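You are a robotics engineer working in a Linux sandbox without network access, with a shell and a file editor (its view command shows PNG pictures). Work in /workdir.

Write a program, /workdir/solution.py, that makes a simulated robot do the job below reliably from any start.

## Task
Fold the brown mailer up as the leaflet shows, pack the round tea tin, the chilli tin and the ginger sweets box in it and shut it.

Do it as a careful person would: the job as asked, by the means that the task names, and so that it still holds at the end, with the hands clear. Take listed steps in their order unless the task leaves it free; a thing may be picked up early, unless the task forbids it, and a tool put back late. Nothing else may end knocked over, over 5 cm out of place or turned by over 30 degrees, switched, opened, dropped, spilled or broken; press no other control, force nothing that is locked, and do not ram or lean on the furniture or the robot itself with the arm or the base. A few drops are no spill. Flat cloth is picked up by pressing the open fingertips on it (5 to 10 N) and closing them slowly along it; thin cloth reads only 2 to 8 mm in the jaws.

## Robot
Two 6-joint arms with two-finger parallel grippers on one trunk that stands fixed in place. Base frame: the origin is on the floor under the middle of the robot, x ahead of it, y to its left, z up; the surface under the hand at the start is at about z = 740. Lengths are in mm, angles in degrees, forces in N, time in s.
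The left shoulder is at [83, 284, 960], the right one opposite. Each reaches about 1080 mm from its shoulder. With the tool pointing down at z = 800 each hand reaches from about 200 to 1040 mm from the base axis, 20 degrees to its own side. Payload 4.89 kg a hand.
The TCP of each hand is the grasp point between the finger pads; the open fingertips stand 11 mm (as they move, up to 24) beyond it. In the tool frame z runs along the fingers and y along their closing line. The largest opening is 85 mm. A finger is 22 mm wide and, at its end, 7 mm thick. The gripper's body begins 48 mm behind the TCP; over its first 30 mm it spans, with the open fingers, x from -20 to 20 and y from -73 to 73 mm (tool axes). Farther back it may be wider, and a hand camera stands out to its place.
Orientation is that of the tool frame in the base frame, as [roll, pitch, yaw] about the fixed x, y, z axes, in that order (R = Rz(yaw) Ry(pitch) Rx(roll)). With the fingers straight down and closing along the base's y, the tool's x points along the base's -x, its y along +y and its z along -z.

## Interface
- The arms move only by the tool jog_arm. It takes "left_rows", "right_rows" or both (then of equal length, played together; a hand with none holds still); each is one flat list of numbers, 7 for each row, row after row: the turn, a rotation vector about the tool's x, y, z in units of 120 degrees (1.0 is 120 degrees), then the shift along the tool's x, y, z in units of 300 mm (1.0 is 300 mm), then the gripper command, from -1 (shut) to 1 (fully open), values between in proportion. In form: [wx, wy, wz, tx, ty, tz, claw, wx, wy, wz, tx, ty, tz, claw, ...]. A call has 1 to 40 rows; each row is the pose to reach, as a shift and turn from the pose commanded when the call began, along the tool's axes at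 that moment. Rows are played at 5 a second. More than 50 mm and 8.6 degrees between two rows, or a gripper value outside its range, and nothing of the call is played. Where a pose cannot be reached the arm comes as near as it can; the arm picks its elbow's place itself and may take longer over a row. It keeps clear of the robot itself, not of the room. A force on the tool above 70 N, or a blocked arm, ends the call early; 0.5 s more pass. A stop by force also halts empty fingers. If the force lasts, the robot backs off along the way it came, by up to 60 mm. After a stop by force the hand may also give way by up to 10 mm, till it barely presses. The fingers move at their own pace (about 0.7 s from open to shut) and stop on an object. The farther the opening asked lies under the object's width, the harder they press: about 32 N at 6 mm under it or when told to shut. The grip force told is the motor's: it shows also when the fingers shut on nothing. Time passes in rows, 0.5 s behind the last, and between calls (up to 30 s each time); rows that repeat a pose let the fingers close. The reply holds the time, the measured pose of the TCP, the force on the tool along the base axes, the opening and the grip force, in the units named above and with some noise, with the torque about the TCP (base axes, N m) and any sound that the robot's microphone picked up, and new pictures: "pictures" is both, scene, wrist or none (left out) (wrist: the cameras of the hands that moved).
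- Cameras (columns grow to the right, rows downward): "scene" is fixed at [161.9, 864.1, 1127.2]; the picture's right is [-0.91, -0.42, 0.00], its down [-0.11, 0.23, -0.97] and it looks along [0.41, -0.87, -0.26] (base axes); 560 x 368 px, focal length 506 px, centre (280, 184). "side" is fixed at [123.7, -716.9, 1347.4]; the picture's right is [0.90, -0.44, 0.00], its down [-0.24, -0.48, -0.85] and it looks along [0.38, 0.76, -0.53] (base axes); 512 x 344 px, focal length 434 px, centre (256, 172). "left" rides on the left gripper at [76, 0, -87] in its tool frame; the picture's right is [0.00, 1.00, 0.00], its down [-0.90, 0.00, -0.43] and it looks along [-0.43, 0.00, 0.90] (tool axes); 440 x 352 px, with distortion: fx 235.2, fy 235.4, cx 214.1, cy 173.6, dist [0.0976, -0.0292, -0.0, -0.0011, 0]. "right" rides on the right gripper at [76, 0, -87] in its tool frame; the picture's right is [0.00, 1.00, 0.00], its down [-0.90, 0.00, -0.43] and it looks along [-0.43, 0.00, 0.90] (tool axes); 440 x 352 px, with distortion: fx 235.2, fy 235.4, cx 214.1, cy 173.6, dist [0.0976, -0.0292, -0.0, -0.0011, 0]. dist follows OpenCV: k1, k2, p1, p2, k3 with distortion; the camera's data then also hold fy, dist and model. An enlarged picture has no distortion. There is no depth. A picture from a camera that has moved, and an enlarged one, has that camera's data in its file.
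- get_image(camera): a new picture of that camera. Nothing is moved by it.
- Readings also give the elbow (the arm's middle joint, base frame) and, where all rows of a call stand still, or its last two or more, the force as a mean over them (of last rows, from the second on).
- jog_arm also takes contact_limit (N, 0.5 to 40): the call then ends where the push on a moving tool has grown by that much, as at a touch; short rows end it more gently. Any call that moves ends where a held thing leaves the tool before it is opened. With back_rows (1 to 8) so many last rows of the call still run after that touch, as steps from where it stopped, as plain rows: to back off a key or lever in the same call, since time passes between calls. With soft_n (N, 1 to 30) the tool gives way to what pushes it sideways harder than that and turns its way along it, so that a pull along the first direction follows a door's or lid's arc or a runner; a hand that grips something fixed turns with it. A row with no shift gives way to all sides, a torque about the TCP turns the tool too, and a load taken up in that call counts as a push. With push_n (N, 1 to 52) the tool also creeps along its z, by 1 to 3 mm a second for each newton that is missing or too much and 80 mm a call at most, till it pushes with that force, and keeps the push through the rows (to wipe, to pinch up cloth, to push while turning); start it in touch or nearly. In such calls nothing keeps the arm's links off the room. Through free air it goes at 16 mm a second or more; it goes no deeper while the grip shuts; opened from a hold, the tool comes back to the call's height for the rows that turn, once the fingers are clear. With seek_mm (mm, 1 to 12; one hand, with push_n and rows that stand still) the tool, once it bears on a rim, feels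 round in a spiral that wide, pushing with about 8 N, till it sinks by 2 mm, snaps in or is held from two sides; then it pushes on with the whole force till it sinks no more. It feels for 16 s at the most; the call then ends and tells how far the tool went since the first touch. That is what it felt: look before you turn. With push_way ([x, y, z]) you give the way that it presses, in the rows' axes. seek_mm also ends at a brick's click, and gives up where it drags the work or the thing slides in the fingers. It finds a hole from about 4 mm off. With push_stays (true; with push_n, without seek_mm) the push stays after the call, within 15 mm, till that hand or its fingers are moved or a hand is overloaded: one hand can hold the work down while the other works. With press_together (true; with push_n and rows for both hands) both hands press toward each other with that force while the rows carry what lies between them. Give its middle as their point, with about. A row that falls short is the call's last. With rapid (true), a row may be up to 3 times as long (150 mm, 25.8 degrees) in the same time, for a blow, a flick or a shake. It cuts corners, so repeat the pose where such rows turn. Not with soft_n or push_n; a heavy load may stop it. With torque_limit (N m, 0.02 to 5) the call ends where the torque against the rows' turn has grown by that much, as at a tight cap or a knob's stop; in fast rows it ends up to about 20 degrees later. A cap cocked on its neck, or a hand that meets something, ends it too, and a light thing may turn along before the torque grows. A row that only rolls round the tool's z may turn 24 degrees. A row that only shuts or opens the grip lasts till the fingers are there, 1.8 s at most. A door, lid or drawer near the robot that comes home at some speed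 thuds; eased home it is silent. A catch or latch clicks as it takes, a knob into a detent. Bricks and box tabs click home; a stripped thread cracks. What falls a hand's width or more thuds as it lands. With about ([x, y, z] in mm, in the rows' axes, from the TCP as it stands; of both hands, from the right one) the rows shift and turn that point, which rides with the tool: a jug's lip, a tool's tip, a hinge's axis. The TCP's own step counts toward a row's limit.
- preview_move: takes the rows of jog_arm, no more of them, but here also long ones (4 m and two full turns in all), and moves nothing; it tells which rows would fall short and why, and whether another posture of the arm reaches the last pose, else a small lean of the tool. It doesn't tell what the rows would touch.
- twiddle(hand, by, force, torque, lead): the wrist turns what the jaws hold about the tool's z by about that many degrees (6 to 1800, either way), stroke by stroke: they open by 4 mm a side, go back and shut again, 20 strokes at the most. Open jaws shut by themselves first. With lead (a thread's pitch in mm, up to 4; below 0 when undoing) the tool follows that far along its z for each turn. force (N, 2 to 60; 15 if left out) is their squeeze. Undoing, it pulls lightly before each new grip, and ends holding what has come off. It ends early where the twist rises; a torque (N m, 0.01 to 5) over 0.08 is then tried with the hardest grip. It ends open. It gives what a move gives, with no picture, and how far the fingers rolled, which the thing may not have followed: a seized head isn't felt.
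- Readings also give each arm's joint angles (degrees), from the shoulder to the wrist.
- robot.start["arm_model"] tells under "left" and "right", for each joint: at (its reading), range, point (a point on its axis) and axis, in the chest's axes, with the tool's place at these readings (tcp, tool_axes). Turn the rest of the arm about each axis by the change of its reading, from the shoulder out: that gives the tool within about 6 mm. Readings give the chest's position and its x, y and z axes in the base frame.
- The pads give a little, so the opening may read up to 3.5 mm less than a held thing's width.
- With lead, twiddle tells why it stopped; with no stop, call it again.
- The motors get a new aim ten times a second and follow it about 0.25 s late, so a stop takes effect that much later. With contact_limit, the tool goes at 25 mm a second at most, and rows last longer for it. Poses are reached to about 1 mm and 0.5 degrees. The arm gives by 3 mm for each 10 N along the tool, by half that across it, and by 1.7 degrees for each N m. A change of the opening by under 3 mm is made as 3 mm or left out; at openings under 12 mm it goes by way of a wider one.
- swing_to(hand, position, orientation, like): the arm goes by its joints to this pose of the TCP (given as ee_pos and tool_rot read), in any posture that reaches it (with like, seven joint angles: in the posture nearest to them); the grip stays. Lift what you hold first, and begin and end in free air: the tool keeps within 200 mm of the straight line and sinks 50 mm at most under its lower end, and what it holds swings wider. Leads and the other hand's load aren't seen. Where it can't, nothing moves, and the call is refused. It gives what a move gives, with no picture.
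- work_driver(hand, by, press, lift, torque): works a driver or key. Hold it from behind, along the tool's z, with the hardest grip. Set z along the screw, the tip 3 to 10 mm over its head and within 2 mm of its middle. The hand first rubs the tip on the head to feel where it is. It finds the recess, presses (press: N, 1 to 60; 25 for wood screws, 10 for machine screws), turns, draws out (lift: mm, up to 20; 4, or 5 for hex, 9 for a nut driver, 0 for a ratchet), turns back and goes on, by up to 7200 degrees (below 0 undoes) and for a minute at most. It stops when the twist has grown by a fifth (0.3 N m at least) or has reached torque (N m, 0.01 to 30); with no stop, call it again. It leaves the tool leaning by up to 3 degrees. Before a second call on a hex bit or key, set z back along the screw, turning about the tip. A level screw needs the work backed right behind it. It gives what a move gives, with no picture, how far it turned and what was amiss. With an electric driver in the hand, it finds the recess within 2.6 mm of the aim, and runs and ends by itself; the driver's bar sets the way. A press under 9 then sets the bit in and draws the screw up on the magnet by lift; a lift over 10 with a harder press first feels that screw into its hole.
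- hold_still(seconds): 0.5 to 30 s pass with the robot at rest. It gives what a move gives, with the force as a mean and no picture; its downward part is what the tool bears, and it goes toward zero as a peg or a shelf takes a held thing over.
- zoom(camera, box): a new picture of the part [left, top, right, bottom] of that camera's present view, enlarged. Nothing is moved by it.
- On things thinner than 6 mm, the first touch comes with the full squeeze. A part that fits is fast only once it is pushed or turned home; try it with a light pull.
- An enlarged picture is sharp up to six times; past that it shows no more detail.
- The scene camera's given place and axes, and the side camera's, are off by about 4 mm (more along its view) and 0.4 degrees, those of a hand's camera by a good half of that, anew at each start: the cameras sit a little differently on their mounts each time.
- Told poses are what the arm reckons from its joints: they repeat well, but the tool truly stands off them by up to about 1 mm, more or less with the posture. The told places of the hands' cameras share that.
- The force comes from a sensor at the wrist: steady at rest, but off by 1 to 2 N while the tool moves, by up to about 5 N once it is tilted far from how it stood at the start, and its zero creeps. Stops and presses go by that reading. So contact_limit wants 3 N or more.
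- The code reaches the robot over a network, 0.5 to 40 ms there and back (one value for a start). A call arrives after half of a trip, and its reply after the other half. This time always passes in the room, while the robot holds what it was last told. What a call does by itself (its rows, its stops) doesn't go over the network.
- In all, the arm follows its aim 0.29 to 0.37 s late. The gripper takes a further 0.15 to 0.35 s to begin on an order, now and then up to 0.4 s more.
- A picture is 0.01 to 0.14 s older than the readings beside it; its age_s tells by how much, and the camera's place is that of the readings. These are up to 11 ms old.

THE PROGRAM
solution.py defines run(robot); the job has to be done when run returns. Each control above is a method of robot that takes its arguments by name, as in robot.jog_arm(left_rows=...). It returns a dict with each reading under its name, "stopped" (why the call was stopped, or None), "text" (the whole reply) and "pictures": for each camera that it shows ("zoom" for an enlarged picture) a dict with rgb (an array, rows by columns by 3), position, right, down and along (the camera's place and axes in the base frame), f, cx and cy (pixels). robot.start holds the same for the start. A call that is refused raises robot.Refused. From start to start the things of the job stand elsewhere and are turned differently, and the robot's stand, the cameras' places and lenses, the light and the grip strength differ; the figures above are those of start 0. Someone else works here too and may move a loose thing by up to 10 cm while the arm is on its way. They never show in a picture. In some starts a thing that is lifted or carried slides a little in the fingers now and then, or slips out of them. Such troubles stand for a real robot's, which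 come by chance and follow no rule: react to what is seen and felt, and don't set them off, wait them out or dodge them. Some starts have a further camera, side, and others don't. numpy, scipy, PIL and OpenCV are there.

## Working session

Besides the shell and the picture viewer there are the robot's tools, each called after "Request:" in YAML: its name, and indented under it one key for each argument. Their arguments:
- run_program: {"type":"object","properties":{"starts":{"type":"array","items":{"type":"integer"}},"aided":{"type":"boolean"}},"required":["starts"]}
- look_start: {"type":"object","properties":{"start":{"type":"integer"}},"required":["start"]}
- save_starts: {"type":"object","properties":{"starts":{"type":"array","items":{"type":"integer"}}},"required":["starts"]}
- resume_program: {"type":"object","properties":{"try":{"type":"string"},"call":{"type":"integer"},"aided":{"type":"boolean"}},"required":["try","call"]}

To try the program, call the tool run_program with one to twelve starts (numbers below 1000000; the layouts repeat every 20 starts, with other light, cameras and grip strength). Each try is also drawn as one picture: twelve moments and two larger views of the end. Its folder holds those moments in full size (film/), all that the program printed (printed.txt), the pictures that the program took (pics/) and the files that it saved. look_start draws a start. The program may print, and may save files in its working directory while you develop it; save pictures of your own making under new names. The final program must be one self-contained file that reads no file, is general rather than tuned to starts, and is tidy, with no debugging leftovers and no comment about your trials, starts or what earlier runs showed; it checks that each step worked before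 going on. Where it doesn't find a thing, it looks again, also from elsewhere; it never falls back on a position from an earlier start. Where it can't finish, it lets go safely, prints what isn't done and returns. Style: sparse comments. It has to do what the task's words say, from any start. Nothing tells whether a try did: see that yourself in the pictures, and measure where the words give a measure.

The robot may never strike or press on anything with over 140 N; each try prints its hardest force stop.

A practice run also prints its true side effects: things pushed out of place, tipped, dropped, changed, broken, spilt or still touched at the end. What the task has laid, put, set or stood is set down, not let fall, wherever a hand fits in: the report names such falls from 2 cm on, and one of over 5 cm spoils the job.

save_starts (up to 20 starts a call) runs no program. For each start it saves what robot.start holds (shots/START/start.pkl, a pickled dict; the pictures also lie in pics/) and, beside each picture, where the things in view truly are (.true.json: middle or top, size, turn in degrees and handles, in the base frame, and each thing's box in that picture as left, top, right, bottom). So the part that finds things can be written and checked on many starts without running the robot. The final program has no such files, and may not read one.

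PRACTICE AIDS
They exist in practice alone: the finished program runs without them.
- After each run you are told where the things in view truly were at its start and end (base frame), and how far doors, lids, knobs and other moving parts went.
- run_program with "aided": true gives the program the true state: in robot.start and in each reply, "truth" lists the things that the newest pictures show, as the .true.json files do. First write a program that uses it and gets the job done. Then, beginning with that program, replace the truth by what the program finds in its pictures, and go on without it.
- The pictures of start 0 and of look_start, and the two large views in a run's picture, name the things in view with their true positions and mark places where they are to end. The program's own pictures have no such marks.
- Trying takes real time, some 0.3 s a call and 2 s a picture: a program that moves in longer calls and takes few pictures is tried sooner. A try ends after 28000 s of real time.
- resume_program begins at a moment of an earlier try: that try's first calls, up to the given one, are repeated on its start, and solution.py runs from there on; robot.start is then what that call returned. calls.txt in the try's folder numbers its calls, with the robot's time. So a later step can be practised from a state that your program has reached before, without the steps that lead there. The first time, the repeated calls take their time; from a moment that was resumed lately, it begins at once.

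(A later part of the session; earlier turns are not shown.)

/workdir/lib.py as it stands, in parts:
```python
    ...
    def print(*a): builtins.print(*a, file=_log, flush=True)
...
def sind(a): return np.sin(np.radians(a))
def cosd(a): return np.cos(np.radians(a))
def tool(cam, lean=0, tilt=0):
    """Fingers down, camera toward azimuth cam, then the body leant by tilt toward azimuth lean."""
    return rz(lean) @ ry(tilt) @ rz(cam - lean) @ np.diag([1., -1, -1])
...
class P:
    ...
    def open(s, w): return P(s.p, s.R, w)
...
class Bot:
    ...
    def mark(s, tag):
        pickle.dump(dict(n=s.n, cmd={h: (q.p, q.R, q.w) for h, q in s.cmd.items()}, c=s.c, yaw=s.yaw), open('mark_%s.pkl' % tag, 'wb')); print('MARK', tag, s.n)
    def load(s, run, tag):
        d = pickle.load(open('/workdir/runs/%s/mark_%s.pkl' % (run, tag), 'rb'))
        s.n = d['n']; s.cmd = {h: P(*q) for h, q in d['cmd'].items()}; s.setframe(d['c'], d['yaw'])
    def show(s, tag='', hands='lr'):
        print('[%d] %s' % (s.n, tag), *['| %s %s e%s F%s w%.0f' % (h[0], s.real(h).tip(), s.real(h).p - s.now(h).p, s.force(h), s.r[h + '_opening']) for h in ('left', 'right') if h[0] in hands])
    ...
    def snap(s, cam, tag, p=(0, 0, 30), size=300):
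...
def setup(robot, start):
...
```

View /workdir/start0/pics/000_scene.png

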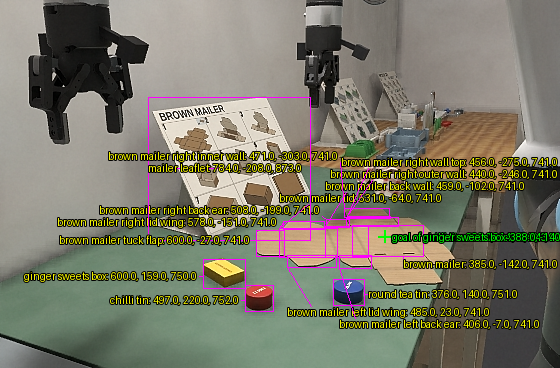

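```bash
cd /workdir; ls v runs runs/* | head -120; cat tab.py geo.py rect.py mont.py; python3 tab.py
```

```text
runs:
002_start1
003_start1
004_start1
005_start18
006_start18
007_start18
008_start18
009_start18
010_start18
011_start18
012_start18
013_start18
014_start18
015_start18

runs/002_start1:
calls.txt
film
film.png
pics
printed.txt
solution.py

runs/003_start1:
calls.txt
exp.py
film
film.png
hand.pkl
pics
printed.txt
s
solution.py

runs/004_start1:
calls.txt
exp.py
film
film.png
pics
printed.txt
s
solution.py

runs/005_start18:
calls.txt
exp.py
film
film.png
log.txt
pics
printed.txt
s
solution.py

runs/006_start18:
calls.txt
exp.py
film
film.png
log.txt
pics
printed.txt
s
solution.py

runs/007_start18:
calls.txt
exp.py
film
film.png
log.txt
pics
printed.txt
s
solution.py

runs/008_start18:
calls.txt
exp.py
film
film.png
log.txt
pics
printed.txt
s
solution.py

runs/009_start18:
calls.txt
exp.py
film
film.png
log.txt
pics
printed.txt
s
solution.py

runs/010_start18:
calls.txt
exp.py
film
film.png
log.txt
pics
printed.txt
s
solution.py

runs/011_start18:
calls.txt
exp.py
film
film.png
log.txt
pics
printed.txt
s
import json,glob,pickle,numpy as np
for s in range(20):
    T={}
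    for f in glob.glob(f'shots/{s}/pics/*.true.json'):
        for t in json.load(open(f))['things']: T[t['name']]=t
    d=pickle.load(open(f'shots/{s}/start.pkl','rb'))
    print(s,[k for k in d if k in('scene','side')] if 'scene' in d else list(d['pictures']), d['left_ee_pos'],d['right_ee_pos'],d['chest position'])
    for n in ['brown mailer','round tea tin','chilli tin','ginger sweets box','mailer leaflet']:
        t=T.get(n)
        if t: print('    ',n,t['centre'],t['size'],t['yaw'])
    print('    ',[n for n in T if 'mailer' not in n])
T={}
s=1
for f in glob.glob(f'shots/{s}/pics/*.true.json'):
    for t in json.load(open(f))['things']: T[t['name']]=t
m=T['brown mailer'];a=np.radians(m['yaw']);R=np.array([[np.cos(a),-np.sin(a),0],[np.sin(a),np.cos(a),0],[0,0,1]])
for n,t in T.items():
    if 'pivot' in t:
        l=lambda p:np.round(R.T@(np.array(p)-m['centre']),1)
        print(n,l(t['centre']),'piv',l(t['pivot']),'ax',np.round(R.T@t['axis'],2),[l(h) for h in t.get('handles',[])],t['shut_open'])
import json,glob,pickle,numpy as np,collections
A=collections.defaultdict(lambda:collections.defaultdict(list))
for s in range(20):
    T={}
    for f in glob.glob(f'shots/{s}/pics/*.true.json'):
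        for t in json.load(open(f))['things']: T[t['name']]=t
    m=T['brown mailer'];c=np.array(m['centre'])
    v=np.array(T['brown mailer tuck flap']['centre'])-c if 'brown mailer tuck flap' in T else None
    a=np.radians(m['yaw']) if v is None else np.arctan2(v[1],v[0])-np.pi/2
    R=np.array([[np.cos(a),-np.sin(a),0],[np.sin(a),np.cos(a),0],[0,0,1]])
    for n,t in T.items():
        l=lambda p:R.T@(np.array(p)-c)
        if 'pivot' in t:
            A[n]['c'].append(l(t['centre']));A[n]['p'].append(l(t['pivot']))
            for h in t.get('handles',[]):A[n]['h'].append(l(h))
        elif 'centre' in t: A[n]['c'].append(l(t['centre']))
        else: A[n]['c'].append(l(t['top']))
for n in sorted(A):
    print(n,len(A[n]['c']),{k:np.round(np.mean(v,0)[:2],1).tolist() for k,v in A[n].items()}, np.round(np.min(A[n]['c'],0)[:2]),np.round(np.max(A[n]['c'],0)[:2]))
import json,numpy as np,cv2
from PIL import Image
def load(f):
    p=json.load(open(f+'.json'));p['rgb']=np.array(Image.open(f+'.png').convert('RGB'));return p
def project(p,P):
    d=np.asarray(P,float)-np.array(p['position'])
    z=d@np.array(p['along']);x=d@np.array(p['right'])/z;y=d@np.array(p['down'])/z
    if p.get('dist') is not None:
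        k1,k2,p1,p2,k3=p['dist'];r2=x*x+y*y;s=1+k1*r2+k2*r2*r2+k3*r2**3
        x,y=x*s+2*p1*x*y+p2*(r2+2*x*x),y*s+p1*(r2+2*y*y)+2*p2*x*y
    return np.stack([p['f']*x+p['cx'],p.get('fy',p['f'])*y+p['cy']],-1)
def rect(p,c,yaw,xr,yr,s,z=743):
    X,Y=np.meshgrid(np.arange(xr[0],xr[1],1/s),np.arange(yr[1],yr[0],-1/s))
    a=np.radians(yaw)
    P=np.stack([c[0]+X*np.cos(a)-Y*np.sin(a),c[1]+X*np.sin(a)+Y*np.cos(a),X*0+z],-1)
    uv=(project(p,P)-0.5).astype(np.float32)
    return cv2.remap(p['rgb'],uv[...,0],uv[...,1],cv2.INTER_CUBIC)
if __name__=='__main__':
    out=None
    for k in (8,9,11,12,10):
        im=rect(load(f'runs/002_start1/pics/{k:03d}_zoom'),(326,-143.3),-95.7,(-230,230),(-130,290),3)
        out=im if out is None else np.where((cv2.erode((im.sum(2)>0).astype(np.uint8),np.ones((9,9)))>0)[...,None],im,out)
    out=np.ascontiguousarray(out)
    for x in range(-220,230,20):
        for y in range(-120,290,20):
            cv2.circle(out,((x+230)*3,(290-y)*3),2 if x and y else 3,(0,0,255),-1)
    Image.fromarray(out).save('v/m.png')
import sys
from PIL import Image, ImageDraw
def mont(files,out,cols=3,scale=1.0):
    ims=[Image.open(f).convert('RGB') for f in files]
    w=max(i.width for i in ims);h=max(i.height for i in ims)
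    w=int(w*scale);h=int(h*scale)
    rows=(len(ims)+cols-1)//cols
    W=Image.new('RGB',(w*min(cols,len(ims)),h*rows))
    for k,(i,f) in enumerate(zip(ims,files)):
        i=i.resize((int(i.width*scale),int(i.height*scale)),Image.LANCZOS)
        d=ImageDraw.Draw(i);t=f.split('/')[-1][:-4];d.rectangle([0,0,6*len(t)+4,12],fill=(0,0,0));d.text((2,0),t,fill=(255,255,0))
        W.paste(i,((k%cols)*w,(k//cols)*h))
    W.save(out)
if __name__=='__main__':
    mont(sys.argv[4:],sys.argv[1],int(sys.argv[2]),float(sys.argv[3]))
0 ['scene', 'right', 'left', 'side'] [654.9, 382.6, 1033.2] [537.4, -161.5, 1028.4] [-0.1, -0.1, 960.1]
     brown mailer [385.0, -142.0, 741.0] [176.0, 108.0, 3.0] -62.0
     round tea tin [376.0, 140.0, 751.0] [49.0, 49.0, 22.0] -87.0
     chilli tin [497.0, 220.0, 752.0] [43.0, 43.0, 24.0] 73.0
     ginger sweets box [600.0, 159.0, 750.0] [70.0, 42.0, 20.0] -26.0
     mailer leaflet [784.0, -208.0, 873.0] [420.0, 193.0, 265.0] -99.0
     ['round tea tin', 'chilli tin', 'ginger sweets box']
1 ['scene', 'right', 'left', 'side'] [622.8, 288.9, 1082.2] [570.6, -278.6, 1047.9] [-0.0, -0.1, 959.9]
     brown mailer [326.0, -143.0, 741.0] [176.0, 108.0, 3.0] -96.0
     round tea tin [383.0, 135.0, 751.0] [49.0, 49.0, 22.0] 86.0
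     chilli tin [463.0, 154.0, 752.0] [43.0, 43.0, 24.0] 150.0
     ginger sweets box [562.0, 127.0, 750.0] [70.0, 42.0, 20.0] -12.0
     mailer leaflet [766.0, -160.0, 873.0] [420.0, 193.0, 265.0] -94.0
     ['round tea tin', 'chilli tin', 'ginger sweets box']
2 ['scene', 'right', 'left', 'side'] [493.5, 265.2, 1058.1] [667.9, -208.5, 1000.3] [0.1, 0.2, 960.2]
     brown mailer [420.0, -97.0, 741.0] [176.0, 108.0, 3.0] -105.0
     round tea tin [421.0, 197.0, 751.0] [49.0, 49.0, 22.0] -92.0
     chilli tin [491.0, 265.0, 752.0] [43.0, 43.0, 24.0] 1.0
     ginger sweets box [639.0, 160.0, 750.0] [70.0, 42.0, 20.0] -112.0
     mailer leaflet [843.0, -125.0, 873.0] [420.0, 193.0, 265.0] -91.0
     ['round tea tin', 'chilli tin', 'ginger sweets box']
3 ['scene', 'right', 'left', 'side'] [552.3, 246.5, 982.9] [582.2, -327.5, 1053.4] [0.2, -0.2, 959.9]
     brown mailer [439.0, -174.0, 741.0] [176.0, 108.0, 3.0] -116.0
     round tea tin [442.0, 84.0, 751.0] [49.0, 49.0, 22.0] -79.0
     chilli tin [564.0, 177.0, 752.0] [43.0, 43.0, 24.0] -100.0
     ginger sweets box [602.0, 87.0, 750.0] [70.0, 42.0, 20.0] 100.0
     mailer leaflet [856.0, -240.0, 873.0] [420.0, 193.0, 265.0] -96.0
     ['round tea tin', 'chilli tin', 'ginger sweets box']
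4 ['scene', 'right', 'left', 'side'] [567.4, 307.9, 1001.1] [552.1, -234.0, 976.6] [0.1, -0.0, 960.1]
     brown mailer [317.0, -120.0, 741.0] [176.0, 108.0, 3.0] -84.0
     round tea tin [361.0, 188.0, 751.0] [49.0, 49.0, 22.0] -100.0
     chilli tin [456.0, 214.0, 752.0] [43.0, 43.0, 24.0] 76.0
     ginger sweets box [530.0, 113.0, 750.0] [70.0, 42.0, 20.0] 87.0
     mailer leaflet [750.0, -154.0, 873.0] [420.0, 193.0, 265.0] -97.0
     ['round tea tin', 'chilli tin', 'ginger sweets box']
5 ['scene', 'right', 'left', 'side'] [687.2, 363.7, 1073.7] [559.8, -202.7, 1069.7] [-0.2, -0.2, 960.1]
     brown mailer [312.0, -111.0, 741.0] [176.0, 108.0, 3.0] -99.0
     round tea tin [367.0, 157.0, 751.0] [49.0, 49.0, 22.0] -146.0
     chilli tin [442.0, 271.0, 752.0] [43.0, 43.0, 24.0] -152.0
     ginger sweets box [536.0, 215.0, 750.0] [70.0, 42.0, 20.0] -32.0
     mailer leaflet [767.0, -115.0, 873.0] [420.0, 193.0, 265.0] -91.0
     ['round tea tin', 'chilli tin', 'ginger sweets box']
6 ['scene', 'right', 'left', 'side'] [590.1, 334.1, 1023.0] [617.4, -230.9, 1027.4] [0.1, -0.2, 960.0]
     brown mailer [445.0, -132.0, 741.0] [176.0, 108.0, 3.0] -83.0
     round tea tin [396.0, 175.0, 751.0] [49.0, 49.0, 22.0] -105.0
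     chilli tin [515.0, 177.0, 752.0] [43.0, 43.0, 24.0] 173.0
     ginger sweets box [673.0, 88.0, 750.0] [70.0, 42.0, 20.0] -119.0
     mailer leaflet [865.0, -141.0, 873.0] [420.0, 193.0, 265.0] -85.0
     ['round tea tin', 'chilli tin', 'ginger sweets box']
7 ['scene', 'right', 'left', 'side'] [537.7, 158.4, 1064.7] [683.3, -254.7, 1036.6] [-0.2, -0.1, 959.9]
     brown mailer [452.0, -156.0, 741.0] [176.0, 108.0, 3.0] -106.0
     round tea tin [415.0, 90.0, 751.0] [49.0, 49.0, 22.0] 94.0
     chilli tin [509.0, 202.0, 752.0] [43.0, 43.0, 24.0] -108.0
     ginger sweets box [595.0, 95.0, 750.0] [70.0, 42.0, 20.0] -68.0
     mailer leaflet [873.0, -189.0, 873.0] [420.0, 193.0, 265.0] -88.0
     ['round tea tin', 'chilli tin', 'ginger sweets box']
8 ['scene', 'right', 'left', 'side'] [652.5, 150.1, 1027.3] [489.8, -362.5, 1042.3] [0.1, -0.1, 960.0]
     brown mailer [316.0, -231.0, 741.0] [176.0, 108.0, 3.0] -103.0
     round tea tin [334.0, 36.0, 751.0] [49.0, 49.0, 22.0] -126.0
     chilli tin [407.0, 133.0, 752.0] [43.0, 43.0, 24.0] 17.0
     ginger sweets box [527.0, -31.0, 750.0] [70.0, 42.0, 20.0] 49.0
     mailer leaflet [753.0, -210.0, 873.0] [420.0, 193.0, 265.0] -94.0
     ['round tea tin', 'chilli tin', 'ginger sweets box']
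9 ['scene', 'right', 'left', 'side'] [571.8, 164.2, 1053.6] [620.8, -359.2, 1039.9] [-0.0, 0.1, 959.9]
     brown mailer [324.0, -206.0, 741.0] [176.0, 108.0, 3.0] -78.0
     round tea tin [362.0, 62.0, 751.0] [49.0, 49.0, 22.0] -90.0
     chilli tin [416.0, 199.0, 752.0] [43.0, 43.0, 24.0] -84.0
     ginger sweets box [482.0, 82.0, 750.0] [70.0, 42.0, 20.0] 7.0
     mailer leaflet [755.0, -182.0, 873.0] [420.0, 193.0, 265.0] -86.0
     ['round tea tin', 'chilli tin', 'ginger sweets box', 'tea towel']
10 ['scene', 'right', 'left', 'side'] [553.7, 275.3, 1012.7] [663.8, -323.9, 1052.5] [-0.1, 0.1, 960.0]
     brown mailer [319.0, -157.0, 741.0] [176.0, 108.0, 3.0] -82.0
     round tea tin [325.0, 192.0, 751.0] [49.0, 49.0, 22.0] -173.0
     chilli tin [411.0, 164.0, 752.0] [43.0, 43.0, 24.0] -22.0
     ginger sweets box [530.0, 64.0, 750.0] [70.0, 42.0, 20.0] 86.0
     mailer leaflet [757.0, -123.0, 873.0] [420.0, 193.0, 265.0] -95.0
     ['round tea tin', 'chilli tin', 'ginger sweets box', 'feed hopper', 'tea towel']
11 ['scene', 'right', 'left', 'side'] [609.1, 162.8, 1016.5] [681.8, -366.2, 1030.2] [-0.1, -0.0, 960.0]
     brown mailer [483.0, -194.0, 741.0] [176.0, 108.0, 3.0] -64.0
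     round tea tin [479.0, 43.0, 751.0] [49.0, 49.0, 22.0] -56.0
     chilli tin [608.0, 106.0, 752.0] [43.0, 43.0, 24.0] -32.0
     ginger sweets box [723.0, 47.0, 750.0] [70.0, 42.0, 20.0] 6.0
     mailer leaflet [904.0, -240.0, 873.0] [420.0, 193.0, 265.0] -97.0
     ['round tea tin', 'chilli tin', 'ginger sweets box']
12 ['scene', 'right', 'left', 'side'] [600.0, -1.4, 994.1] [524.0, -382.4, 1020.4] [0.0, 0.1, 959.9]
     brown mailer [403.0, -298.0, 741.0] [176.0, 108.0, 3.0] -102.0
     round tea tin [422.0, 50.0, 751.0] [49.0, 49.0, 22.0] -44.0
     chilli tin [530.0, 24.0, 752.0] [43.0, 43.0, 24.0] 159.0
     ginger sweets box [623.0, -64.0, 750.0] [70.0, 42.0, 20.0] 116.0
     ['round tea tin', 'chilli tin', 'ginger sweets box']
13 ['scene', 'right', 'left', 'side'] [623.1, 199.9, 1022.7] [680.2, -377.9, 1003.6] [-0.0, -0.0, 960.1]
     brown mailer [376.0, -200.0, 741.0] [176.0, 108.0, 3.0] -89.0
     round tea tin [404.0, 88.0, 751.0] [49.0, 49.0, 22.0] -116.0
     chilli tin [437.0, 187.0, 752.0] [43.0, 43.0, 24.0] -86.0
     ginger sweets box [561.0, 76.0, 750.0] [70.0, 42.0, 20.0] 78.0
     mailer leaflet [835.0, -177.0, 873.0] [420.0, 193.0, 265.0] -91.0
     ['round tea tin', 'chilli tin', 'ginger sweets box', 'tea towel']
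14 ['scene', 'right', 'left', 'side'] [560.0, 19.1, 1066.2] [576.2, -401.3, 1047.9] [-0.0, 0.1, 959.9]
     brown mailer [385.0, -303.0, 741.0] [176.0, 108.0, 3.0] -76.0
     round tea tin [401.0, -33.0, 751.0] [49.0, 49.0, 22.0] -84.0
     chilli tin [486.0, 104.0, 752.0] [43.0, 43.0, 24.0] -35.0
     ginger sweets box [550.0, 13.0, 750.0] [70.0, 42.0, 20.0] -147.0
     mailer leaflet [798.0, -389.0, 873.0] [420.0, 193.0, 265.0] -98.0
     ['round tea tin', 'chilli tin', 'ginger sweets box']
15 ['scene', 'right', 'left', 'side'] [543.9, 136.1, 993.0] [604.2, -451.1, 1059.2] [-0.1, 0.1, 960.0]
     brown mailer [317.0, -225.0, 741.0] [176.0, 108.0, 3.0] -82.0
     round tea tin [337.0, 92.0, 751.0] [49.0, 49.0, 22.0] -54.0
     chilli tin [462.0, 132.0, 752.0] [43.0, 43.0, 24.0] 132.0
     ginger sweets box [520.0, 28.0, 750.0] [70.0, 42.0, 20.0] -44.0
     mailer leaflet [736.0, -210.0, 873.0] [420.0, 193.0, 265.0] -80.0
     ['round tea tin', 'chilli tin', 'ginger sweets box', 'tea towel']
16 ['scene', 'right', 'left', 'side'] [655.9, 2.5, 978.2] [518.7, -436.0, 1064.6] [-0.1, -0.0, 959.8]
     brown mailer [359.0, -289.0, 741.0] [176.0, 108.0, 3.0] -71.0
     round tea tin [299.0, -29.0, 751.0] [49.0, 49.0, 22.0] 169.0
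     chilli tin [398.0, 8.0, 752.0] [43.0, 43.0, 24.0] -73.0
     ginger sweets box [502.0, -30.0, 750.0] [70.0, 42.0, 20.0] 119.0
     mailer leaflet [750.0, -261.0, 873.0] [420.0, 193.0, 265.0] -96.0
     ['round tea tin', 'chilli tin', 'ginger sweets box']
17 ['scene', 'right', 'left', 'side'] [544.7, 132.6, 1072.6] [573.1, -357.9, 1016.0] [-0.1, 0.1, 960.1]
     brown mailer [456.0, -196.0, 741.0] [176.0, 108.0, 3.0] -85.0
     round tea tin [409.0, 78.0, 751.0] [49.0, 49.0, 22.0] 160.0
     chilli tin [546.0, 160.0, 752.0] [43.0, 43.0, 24.0] -80.0
     ginger sweets box [585.0, 35.0, 750.0] [70.0, 42.0, 20.0] -95.0
     mailer leaflet [878.0, -271.0, 873.0] [420.0, 193.0, 265.0] -88.0
     ['round tea tin', 'chilli tin', 'ginger sweets box']
18 ['scene', 'right', 'left', 'side'] [590.5, 252.6, 1055.4] [558.7, -274.1, 990.5] [-0.1, 0.1, 960.0]
     brown mailer [460.0, -147.0, 741.0] [176.0, 108.0, 3.0] -88.0
     round tea tin [468.0, 153.0, 751.0] [49.0, 49.0, 22.0] 128.0
     chilli tin [572.0, 208.0, 752.0] [43.0, 43.0, 24.0] 128.0
     ginger sweets box [619.0, 106.0, 750.0] [70.0, 42.0, 20.0] -68.0
     mailer leaflet [864.0, -226.0, 873.0] [420.0, 193.0, 265.0] -85.0
     ['round tea tin', 'chilli tin', 'ginger sweets box']
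19 ['scene', 'right', 'left', 'side'] [559.8, 27.9, 1071.1] [601.8, -426.0, 1063.1] [0.1, -0.0, 959.9]
     brown mailer [339.0, -267.0, 741.0] [176.0, 108.0, 3.0] -75.0
     round tea tin [296.0, 37.0, 751.0] [49.0, 49.0, 22.0] 139.0
     chilli tin [455.0, 96.0, 752.0] [43.0, 43.0, 24.0] 44.0
     ginger sweets box [542.0, 66.0, 750.0] [70.0, 42.0, 20.0] -52.0
     mailer leaflet [736.0, -299.0, 873.0] [420.0, 193.0, 265.0] -103.0
     ['round tea tin', 'chilli tin', 'ginger sweets box']
brown mailer right lid wing [ 98.1 167.2   0. ] piv [ 76.2 164.9   0. ] ax [ 0.01 -1.    0.  ] [array([118. , 178.3,   0. ])] [90.0, 0.0]
brown mailer tuck flap [ -1.4 243.2   0. ] piv [ -1.7 217.    0. ] ax [1.   0.01 0.  ] [array([ -1.3, 261.3,   0. ])] [90.0, 0.0]
brown mailer lid [ -1.3 165.8   0. ] piv [ -0.8 112.5   0. ] ax [1.   0.01 0.  ] [] [90.0, 0.0]
brown mailer right back ear [107.9  82.7   0. ] piv [84.5 85.3  0. ] ax [ 0.01 -1.    0.  ] [array([126.4,  79.6,   0. ])] [90.0, 0.0]
brown mailer back wall [-0.7 83.4  0. ] piv [ 0.3 54.3  0. ] ax [1.   0.01 0.  ] [] [90.0, 0.0]
brown mailer left lid wing [-99.8 165.5   0. ] piv [-77.4 162.8   0. ] ax [-0.01  1.    0.  ] [array([-120. ,  175.4,    0. ])] [90.0, 0.0]
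brown mailer right outer wall [118.5   1.4   0. ] piv [88.5  0.2  0. ] ax [ 0.01 -1.    0.  ] [] [90.0, 0.0]
brown mailer right wall top [151.7   0.9   0. ] piv [147.7   1.4   0. ] ax [ 0.01 -1.    0.  ] [] [90.0, 0.0]
brown mailer right inner wall [183.9   1.2   0. ] piv [154.7   1.2   0. ] ax [ 0.01 -1.    0.  ] [array([205. ,   1.4,   0. ])] [90.0, 0.0]
brown mailer left back ear [-109.1   81.     0. ] piv [-85.2  83.6   0. ] ax [-0.01  1.    0.  ] [array([-126.8,   77.2,    0. ])] [90.0, 0.0]
```

```bash
cd /workdir; ls runs/002_start1/pics runs/003_start1/s | head -80; cat shots/18/pics/000_right.true.json | head -c 2500; python3 -c "
import pickle
d=pickle.load(open('shots/18/start.pkl','rb'))
print(d['arm_model'])
print([k for k in d])
"
```

```text
runs/002_start1/pics:
000_left.json
000_left.png
000_right.json
000_right.png
000_scene.json
000_scene.png
000_side.json
000_side.png
001_zoom.json
001_zoom.png
002_zoom.json
002_zoom.png
003_zoom.json
003_zoom.png
004_zoom.json
004_zoom.png
005_zoom.json
005_zoom.png
006_zoom.json
006_zoom.png
007_right.json
007_right.png
008_zoom.json
008_zoom.png
009_zoom.json
009_zoom.png
010_zoom.json
010_zoom.png
011_zoom.json
011_zoom.png
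012_zoom.json
012_zoom.png
013_right.json
013_right.png
015_right.json
015_right.png
016_right.json
016_right.png
018_zoom.json
018_zoom.png
019_zoom.json
019_zoom.png
020_zoom.json
020_zoom.png
021_zoom.json
021_zoom.png

runs/003_start1/s:
002_hand_scene.png
004_hand_scene.png
006_hand_scene.png
008_hand_scene.png
010_hand_scene.png
{"time_s": 0.0, "things": [{"name": "brown mailer", "centre": [460.0, -147.0, 741.0], "size": [176.0, 108.0, 3.0], "yaw": -88.0, "tilt": 0, "foot_top_z": [740.0, 743.0], "box": [246, -11, 410, 91]}, {"name": "round tea tin", "centre": [468.0, 153.0, 751.0], "size": [49.0, 49.0, 22.0], "yaw": 128.0, "tilt": 0, "foot_top_z": [740.0, 762.0]}, {"name": "brown mailer inside", "top": [464.0, -147.0, 743.0], "size": [132.0, 81.0], "yaw": -88.0}, {"name": "chilli tin", "centre": [572.0, 208.0, 752.0], "size": [43.0, 43.0, 24.0], "yaw": 128.0, "tilt": 0, "foot_top_z": [740.0, 764.0]}, {"name": "ginger sweets box", "centre": [619.0, 106.0, 750.0], "size": [70.0, 42.0, 20.0], "yaw": -68.0, "tilt": 0, "foot_top_z": [740.0, 760.0]}, {"name": "brown mailer right back ear", "centre": [546.0, -253.0, 741.0], "handles": [[543.0, -271.0, 741.0]], "moves": "turns", "axis": [-1.0, -0.04, 0.0], "pivot": [547.0, -229.0, 741.0], "now": 0.0, "shut_open": [90.0, 0.0], "box": [212, 93, 248, 132]}, {"name": "brown mailer right lid wing", "centre": [629.0, -240.0, 741.0], "handles": [[641.0, -260.0, 741.0]], "moves": "turns", "axis": [-1.0, -0.04, 0.0], "pivot": [626.0, -218.0, 741.0], "now": 0.0, "shut_open": [90.0, 0.0], "box": [219, 135, 253, 192]}, {"name": "brown mailer right outer wall", "centre": [464.0, -265.0, 741.0], "moves": "turns", "axis": [-1.0, -0.04, 0.0], "pivot": [463.0, -236.0, 741.0], "now": -0.0, "shut_open": [90.0, 0.0], "box": [196, -6, 248, 94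]}, {"name": "brown mailer right wall top", "centre": [465.0, -298.0, 741.0], "moves": "turns", "axis": [-1.0, -0.04, 0.0], "pivot": [465.0, -294.0, 741.0], "now": 0.0, "shut_open": [90.0, 0.0], "box": [190, -6, 201, 90]}, {"name": "brown mailer right inner wall", "centre": [467.0, -330.0, 741.0], "handles": [[467.0, -352.0, 741.0]], "moves": "turns", "axis": [-1.0, -0.04, 0.0], "pivot": [465.0, -301.0, 741.0], "now": 0.0, "shut_open": [90.0, 0.0], "box": [138, -7, 197, 90]}, {"name": "brown mailer back wall", "centre": [543.0, -144.0, 741.0], "moves": "turns", "axis": [0.04, -1.0, 0.0], "pivot": [514.0, -145.0, 741.0], "now": -0.0, "shut_open": [90.0, 0.0], "box": [246, 83, 382, 134]}, {"name": "brown mailer lid", "centre": [625.0, -141.0, 741.0], "moves": "turns", "axis": [0.04, -1.0, 0.0], "pivot": [573.0, -143.0, 741.0], "now": -0.0, "shut_open": [90.0, 0.0], "box": [249, 128, 364, 196]}, {"name": "brown mailer right front ear", "centre": [382.0, -259.0, 741.0], "handles": [[386.0, -277.0, 741.0]], "moves": "turns", "{'left': {'at': [3.59, 7.68, 0.0, 94.67, 102.39, 90.03, 3.63], 'range': [[-170.0, 170.0], [-95.0, 112.0], [0.0, 0.0], [2.0, 164.0], [-66.0, 273.0], [-170.0, 170.0], [-175.0, 175.0]], 'point': [[60.0, 420.0, 0.0], [51.4, 282.3, 0.0], [51.4, 282.3, 0.0], [116.2, 409.5, 421.2], [498.4, 385.5, 337.4], [490.5, 258.7, 337.4], [590.3, 252.5, 237.4]], 'axis': [[0.0, 0.0, -1.0], [0.0626, 0.998, 0.0], [0.0, 0.0, 0.0], [0.0626, 0.998, 0.0], [-0.0626, -0.998, 0.0], [0.998, -0.0626, 0.0008], [-0.0008, -0.0004, 1.0]], 'slides': [False, False, False, False, False, False, False], 'tcp': [590.5, 252.6, 95.4], 'tool_axes': [[-1.0, -0.0007, -0.0008], [-0.0007, 1.0, 0.0004], [0.0008, 0.0004, -1.0]]}, 'right': {'at': [1.34, 5.39, 0.0, 107.2, 112.61, 89.98, 1.35], 'range': [[-170.0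, 170.0], [-95.0, 112.0], [0.0, 0.0], [2.0, 164.0], [-66.0, 273.0], [-170.0, 170.0], [-175.0, 175.0]], 'point': [[60.0, -420.0, 0.0], [56.8, -282.0, 0.0], [56.8, -282.0, 0.0], [99.8, -412.1, 423.1], [461.6, -403.6, 272.5], [458.6, -276.7, 272.5], [558.6, -274.3, 172.6]], 'axis': [[0.0, 0.0, 1.0], [-0.0234, 0.9997, 0.0], [0.0, 0.0, 0.0], [-0.0234, 0.9997, 0.0], [0.0234, -0.9997, 0.0], [-0.9997, -0.0234, -0.0003], [0.0003, 0.0003, -1.0]], 'slides': [False, False, False, False, False, False, False], 'tcp': [558.7, -274.3, 30.5], 'tool_axes': [[-1.0, 0.0003, -0.0003], [0.0003, 1.0, 0.0003], [0.0003, 0.0003, -1.0]]}}
['stopped', 'text', 'time', 'left_ee_pos', 'left_tool_rot', 'left_force', 'left_moment', 'left_opening', 'left_finger_force', 'left_joint angles', 'left_elbow', 'right_ee_pos', 'right_tool_rot', 'right_force', 'right_moment', 'right_opening', 'right_finger_force', 'right_joint angles', 'right_elbow', 'chest position', 'chest axes', 'pictures', 'arm_model']
```

```bash
cd /workdir; python3 mont.py v/m.png 2 1.0 runs/002_start1/pics/00[1-4]_zoom.png; python3 -c "
from PIL import Image
print(Image.open('v/m.png').size)"
```

```text
(1120, 736)
```

View /workdir/v/m.png

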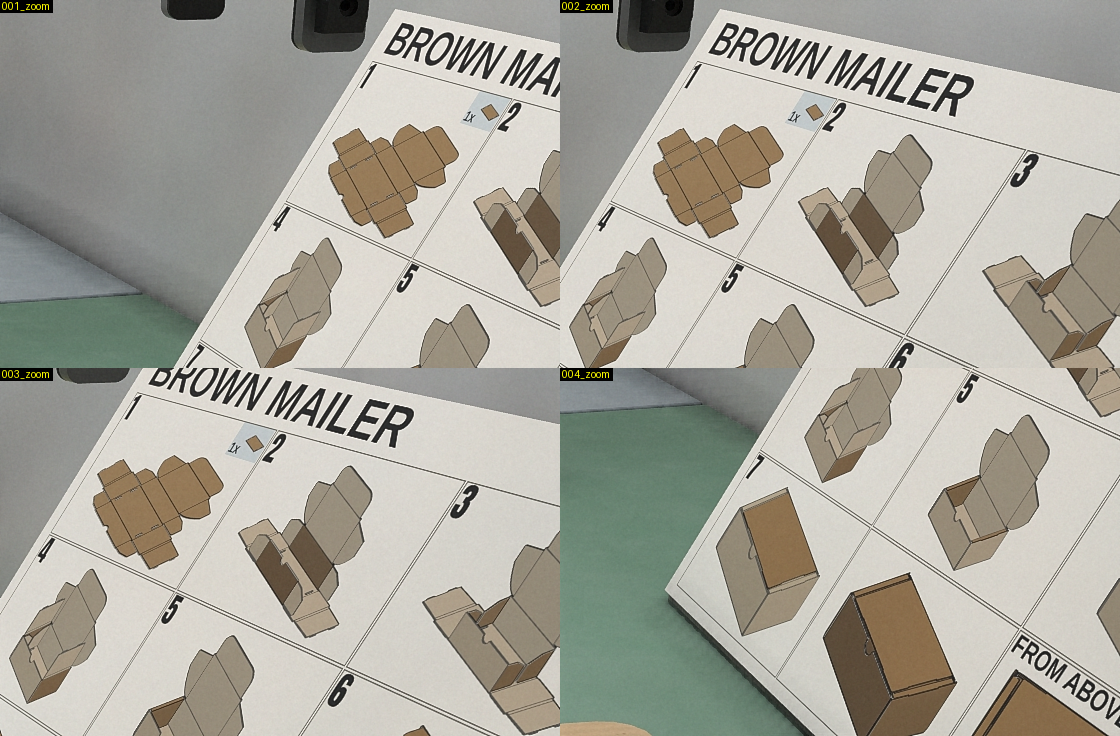

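```bash
cd /workdir; cat > exp.py <<'EOF'
def run(robot):
    b = setup(robot, 18)
    H = lambda y, z, t=0: at((0, y, z), tool(270, 270, t), 70)
    F = lambda y, z: at((0, y, z), tool(270), 0, x=11)
    def lift(y0, a1, pre=2.5):
        R = 270 - y0
        def arc(a):
            r = R - pre - min(a, 15) / 15 * 4 - max(0, a - 25) * 0.4
            return F(y0 + r * cosd(a), 0.2 + r * sind(a))
        b.go(right=[F(278, 60), F(278, 10)])
        b.go(right=F(276, 0.2), v=5); b.show('down')
        b.go(right=[arc(0)] * 2, v=3); b.show('pre')
        for a0, a2 in ((0, 5), (5, 15), (15, 30), (30, a1)):
            b.go(right=[arc(a) for a in np.linspace(a0, a2, 6)[1:]], v=15); b.show('a %d' % a2)
            b.snap('side', 'lift%d' % a2, (0, 100, 80), 500)
        b.go(right=[F(y0 + (R + 2) * cosd(a), max(15, R * sind(a) - 20)) for a in np.arange(a1 - 8, 12, -6)])
        b.snap('side', 'back', (0, 100, 80), 500)
    b.go(left=[H(-84, 150), H(-84, 12)], right=[F(278, 200), F(278, 60)])
    b.go(left=H(-84, -3.5), v=5); b.show('hold')
    lift(-54, 62)
    b.go(right=b.now('right') + A(0, 15, 100))
    b.go(left=H(-84, 30), v=4); b.go(left=H(-84, 80))
    b.snap('side', 'rel', (0, 100, 80), 500); b.snap('scene', 'rel', (0, 0, 20), 300)
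    b.mark('front')
    b.go(left=[H(-5, 80), H(-5, 12)]); b.go(left=H(-5, -3.5), v=5); b.show('hold')
    lift(54, 70)
    b.go(right=b.now('right') + A(80, 0, 150))
    b.go(left=H(-5, -0.5), v=5); b.show('light')
    b.go(left=H(35, -0.5), v=10); b.show('drag')
    b.snap('side', 'drag', (0, 100, 80), 500)
    b.go(left=H(35, 60))
    b.snap('scene', 'drag', (0, 0, 20), 300)
    b.mark('back')
EOF
```

```text
(no output)
```

Request:
run_program:
  starts: [18]
  aided: true

```text
start 18: the program ran to its end; ended at 52 s after 41 calls; force stops 0; side effects: none; picture: runs/016_start18/film.png
truly, at the start (base frame, mm): brown mailer middle [460.0, -147.0, 741.0], turned -88.0 degrees; round tea tin middle [468.0, 153.0, 751.0], turned 128.0 degrees; brown mailer inside top [464.0, -147.0, 743.0], turned -88.0 degrees; chilli tin middle [572.0, 208.0, 752.0], turned 128.0 degrees; ginger sweets box middle [619.0, 106.0, 750.0], turned -68.0 degrees; brown mailer right back ear middle [546.0, -253.0, 741.0], turned to 0.0 degrees (shut 90.0, open 0.0); brown mailer right lid wing middle [629.0, -240.0, 741.0], turned to 0.0 degrees (shut 90.0, open 0.0); brown mailer right outer wall middle [464.0, -265.0, 741.0], turned to -0.0 degrees (shut 90.0, open 0.0); brown mailer right wall top middle [465.0, -298.0, 741.0], turned to 0.0 degrees (shut 90.0, open 0.0); brown mailer right inner wall middle [467.0, -330.0, 741.0], turned to 0.0 degrees (shut 90.0, open 0.0); brown mailer back wall middle [543.0, -144.0, 741.0], turned to -0.0 degrees (shut 90.0, open 0.0); brown mailer lid middle [625.0, -141.0, 741.0], turned to -0.0 degrees (shut 90.0, open 0.0); brown mailer right front ear middle [382.0, -259.0, 741.0], turned to -0.0 degrees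 (shut 90.0, open 0.0); brown mailer tuck flap middle [703.0, -138.0, 741.0], turned to -0.0 degrees (shut 90.0, open 0.0); brown mailer front wall middle [377.0, -150.0, 741.0], turned to 0.0 degrees (shut 90.0, open 0.0); mailer leaflet middle [864.0, -226.0, 873.0], turned -85.0 degrees
truly, at the end (base frame, mm): brown mailer middle [477.0, -148.0, 741.0], turned -88.0 degrees; round tea tin middle [468.0, 153.0, 751.0], turned 128.0 degrees; brown mailer inside top [481.0, -148.0, 743.0], turned -88.0 degrees; chilli tin middle [572.0, 208.0, 752.0], turned 128.0 degrees; ginger sweets box middle [619.0, 106.0, 750.0], turned -68.0 degrees; brown mailer back wall middle [561.0, -145.0, 741.0], turned to -0.0 degrees (shut 90.0, open 0.0); brown mailer front wall middle [394.0, -150.0, 742.0], turned to 0.4 degrees (shut 90.0, open 0.0); brown mailer left outer wall middle [473.0, -30.0, 742.0], turned to 0.1 degrees (shut 90.0, open 0.0); brown mailer right outer wall middle [480.0, -266.0, 742.0], turned to 0.1 degrees (shut 90.0, open 0.0); brown mailer left back ear middle [556.0, -37.0, 742.0], turned to 0.4 degrees (shut 90.0, open 0.0); brown mailer right back ear middle [562.0, -254.0, 742.0], turned to 0.3 degrees (shut 90.0, open 0.0); brown mailer lid middle [640.0, -143.0, 756.0], turned to 16.2 degrees (shut 90.0, open 0.0); brown mailer left front ear middle [392.0, -42.0, 742.0], turned to 0.4 degrees (shut 90.0, open 0.0); brown mailer right front ear middle [398.0, -259.0, 742.0], turned to 0.3 degrees (shut 90.0, open 0.0); brown mailer left wall top middle [472.0, 3.0, 742.0], turned to -0.0 degrees (shut 90.0, open 0.0); brown mailer right wall top middle [481.0, -298.0, 742.0], turned to -0.0 degrees (shut 90.0, open 0.0)
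truly, parts that move: brown mailer right back ear turns from 90 (shut) to 0 (open) degrees: 0 at the start, 0 to 0.3 on the way, 0.3 at the end; brown mailer right lid wing turns from 90 (shut) to 0 (open) degrees: 0 at the start, 0 to 0 on the way, -0 at the end; brown mailer right outer wall turns from 90 (shut) to 0 (open) degrees: -0 at the start, -0 to 0.6 on the way, 0.1 at the end; brown mailer right wall top turns from 90 (shut) to 0 (open) degrees: 0 at the start, 0 to 0 on the way, -0 at the end; brown mailer right inner wall turns from 90 (shut) to 0 (open) degrees: 0 at the start, 0 to 0 on the way, -0 at the end; brown mailer back wall turns from 90 (shut) to 0 (open) degrees: -0 at the start, -0.8 to 10.6 on the way, -0 at the end; brown mailer lid turns from 90 (shut) to 0 (open) degrees: -0 at the start, -0 to 24.5 on the way, 16.2 at the end; brown mailer right front ear turns from 90 (shut) to 0 (open) degrees: -0 at the start, -0 to 0.3 on the way, 0.3 at the end
```

```bash
cd /workdir; ./L; ./M 4 0.6
```

```text
/workdir/runs/016_start18
[2] hold | l [0.9 -83.5 2.9] e[0.9 0.5 5.9] F[-1.8 -2.4 15.8] w72 | r [0.0 289.1 60.4] e[0.0 0.1 0.4] F[-0.0 -0.5 0.3] w0
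[4] down | l [0.9 -83.5 2.9] e[0.9 0.5 5.9] F[-1.9 -2.3 15.7] w72 | r [0.3 287.0 0.5] e[0.2 0.1 0.3] F[-0.2 0.0 0.3] w0
[5] pre | l [0.9 -83.5 2.9] e[0.9 0.5 5.9] F[-1.9 -2.9 16.3] w72 | r [0.2 281.2 1.3] e[0.2 2.5 1.1] F[0.5 8.1 0.0] w0
[6] a 5 | l [0.9 -83.7 2.9] e[1.0 0.3 5.9] F[-1.6 -3.3 16.0] w72 | r [0.1 278.6 29.5] e[0.1 2.4 1.4] F[-0.2 7.3 0.2] w0
   <7 lift5> box [0.0 0.0 1.0] yaw -0 tilt 0, back 3, lid 6, tuck flap 1
[8] a 15 | l [0.9 -83.8 2.9] e[1.0 0.2 5.9] F[-1.6 -3.6 16.1] w72 | r [0.5 264.9 83.3] e[0.4 1.1 0.9] F[0.7 5.3 0.8] w0
   <9 lift15> box [-0.0 -1.0 3.0] yaw -0 tilt 2, back 10, front 2, lid 12, tuck flap 4
[10] a 30 | l [1.1 -83.6 2.9] e[1.1 0.4 5.9] F[-1.5 -2.4 15.7] w72 | r [-0.1 229.9 158.1] e[-0.1 -0.4 0.1] F[-0.1 0.2 0.0] w0
   <11 lift30> box [0.0 0.0 2.0] yaw -0 tilt 0, back -1, Router 1, tuck flap 1
[12] a 62 | l [1.1 -83.5 2.9] e[1.1 0.5 5.9] F[-1.6 -2.0 15.7] w72 | r [0.1 98.9 267.5] e[0.1 -0.2 -0.0] F[-0.2 -0.1 -0.6] w0
   <13 lift62> box [0.0 0.0 2.0] yaw -0 tilt 0, back -1, Router 1
   <15 back> box [0.0 0.0 2.0] yaw -0 tilt 0, back -1, Router 1, tuck flap 1
  [17] ['stopped in row 5 (left hand): the held thing left the tool']
   <19 rel> box [0.0 0.0 2.0] yaw -0 tilt 0, back -1, Router 1, tuck flap 1
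   <20 rel> box [0.0 0.0 2.0] yaw -0 tilt 0, back -1, Router 1, tuck flap 1
MARK front 20
[22] hold | l [1.0 -4.9 3.0] e[1.0 0.1 6.0] F[-2.0 -3.0 14.6] w72 | r [0.3 281.1 180.2] e[-0.1 -0.2 0.3] F[-0.4 0.1 0.0] w0
[24] down | l [1.0 -4.9 3.0] e[1.0 0.1 6.0] F[-1.9 -2.5 15.0] w72 | r [-0.3 287.5 0.8] e[-0.4 0.5 0.6] F[0.4 -0.0 0.6] w0
[25] pre | l [1.1 -4.9 3.0] e[1.1 0.1 6.0] F[-1.9 -3.1 15.2] w72 | r [0.3 281.3 1.7] e[0.3 2.6 1.5] F[-0.2 8.3 0.2] w0
[26] a 5 | l [1.0 -5.3 3.0] e[1.0 -0.2 6.1] F[-1.1 -4.4 14.3] w71 | r [0.1 279.7 20.5] e[0.0 3.1 1.8] F[-0.3 9.5 0.5] w0
   <27 lift5> box [1.0 -1.0 1.0] yaw -0 tilt 0, back 2, lid 4, Router 1, tuck flap 1
[28] a 15 | l [1.0 -5.3 3.0] e[1.0 -0.2 6.0] F[-0.8 -4.4 14.3] w72 | r [0.5 270.7 57.3] e[0.4 3.1 2.8] F[0.9 8.8 1.7] w0
   <29 lift15> box [0.9 -2.0 1.0] yaw -0 tilt 0, back 6, lid 11, tuck flap 5
[30] a 30 | l [1.0 -5.3 3.0] e[1.0 -0.2 6.0] F[-0.7 -3.6 13.9] w72 | r [0.6 246.9 105.6] e[0.5 2.0 1.6] F[0.9 4.8 2.0] w0
   <31 lift30> box [0.9 -2.0 1.0] yaw -0 tilt 0, back 11, lid 24, tuck flap 7
[32] a 70 | l [1.0 -5.1 2.9] e[1.0 -0.1 6.0] F[-1.0 -2.8 13.6] w71 | r [-0.2 130.2 180.1] e[-0.3 -0.3 -0.1] F[-0.1 -0.2 0.2] w0
   <33 lift70> box [0.9 -2.0 1.0] yaw -0 tilt 0, lid 17
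   <35 back> box [0.9 -2.0 1.0] yaw -0 tilt 0, lid 11
[37] light | l [0.7 -5.1 3.1] e[0.7 -0.0 3.3] F[0.1 -2.1 8.6] w71 | r [80.1 276.3 182.2] e[0.1 -0.2 -0.1] F[0.1 -0.1 -0.2] w0
  [38] ['stopped in row 3 (left hand): the held thing left the tool']
[38] drag | l [0.1 17.7 3.6] e[0.0 0.0 0.0] F[0.1 1.2 2.4] w70 | r [80.2 276.5 182.1] e[0.0 0.0 0.0] F[0.2 -0.3 -0.1] w0
   <39 drag> box [1.6 17.0 1.0] yaw -0 tilt 0, lid 16
   <41 drag> box [1.6 17.0 1.0] yaw -0 tilt 0, lid 16
MARK back 41
```

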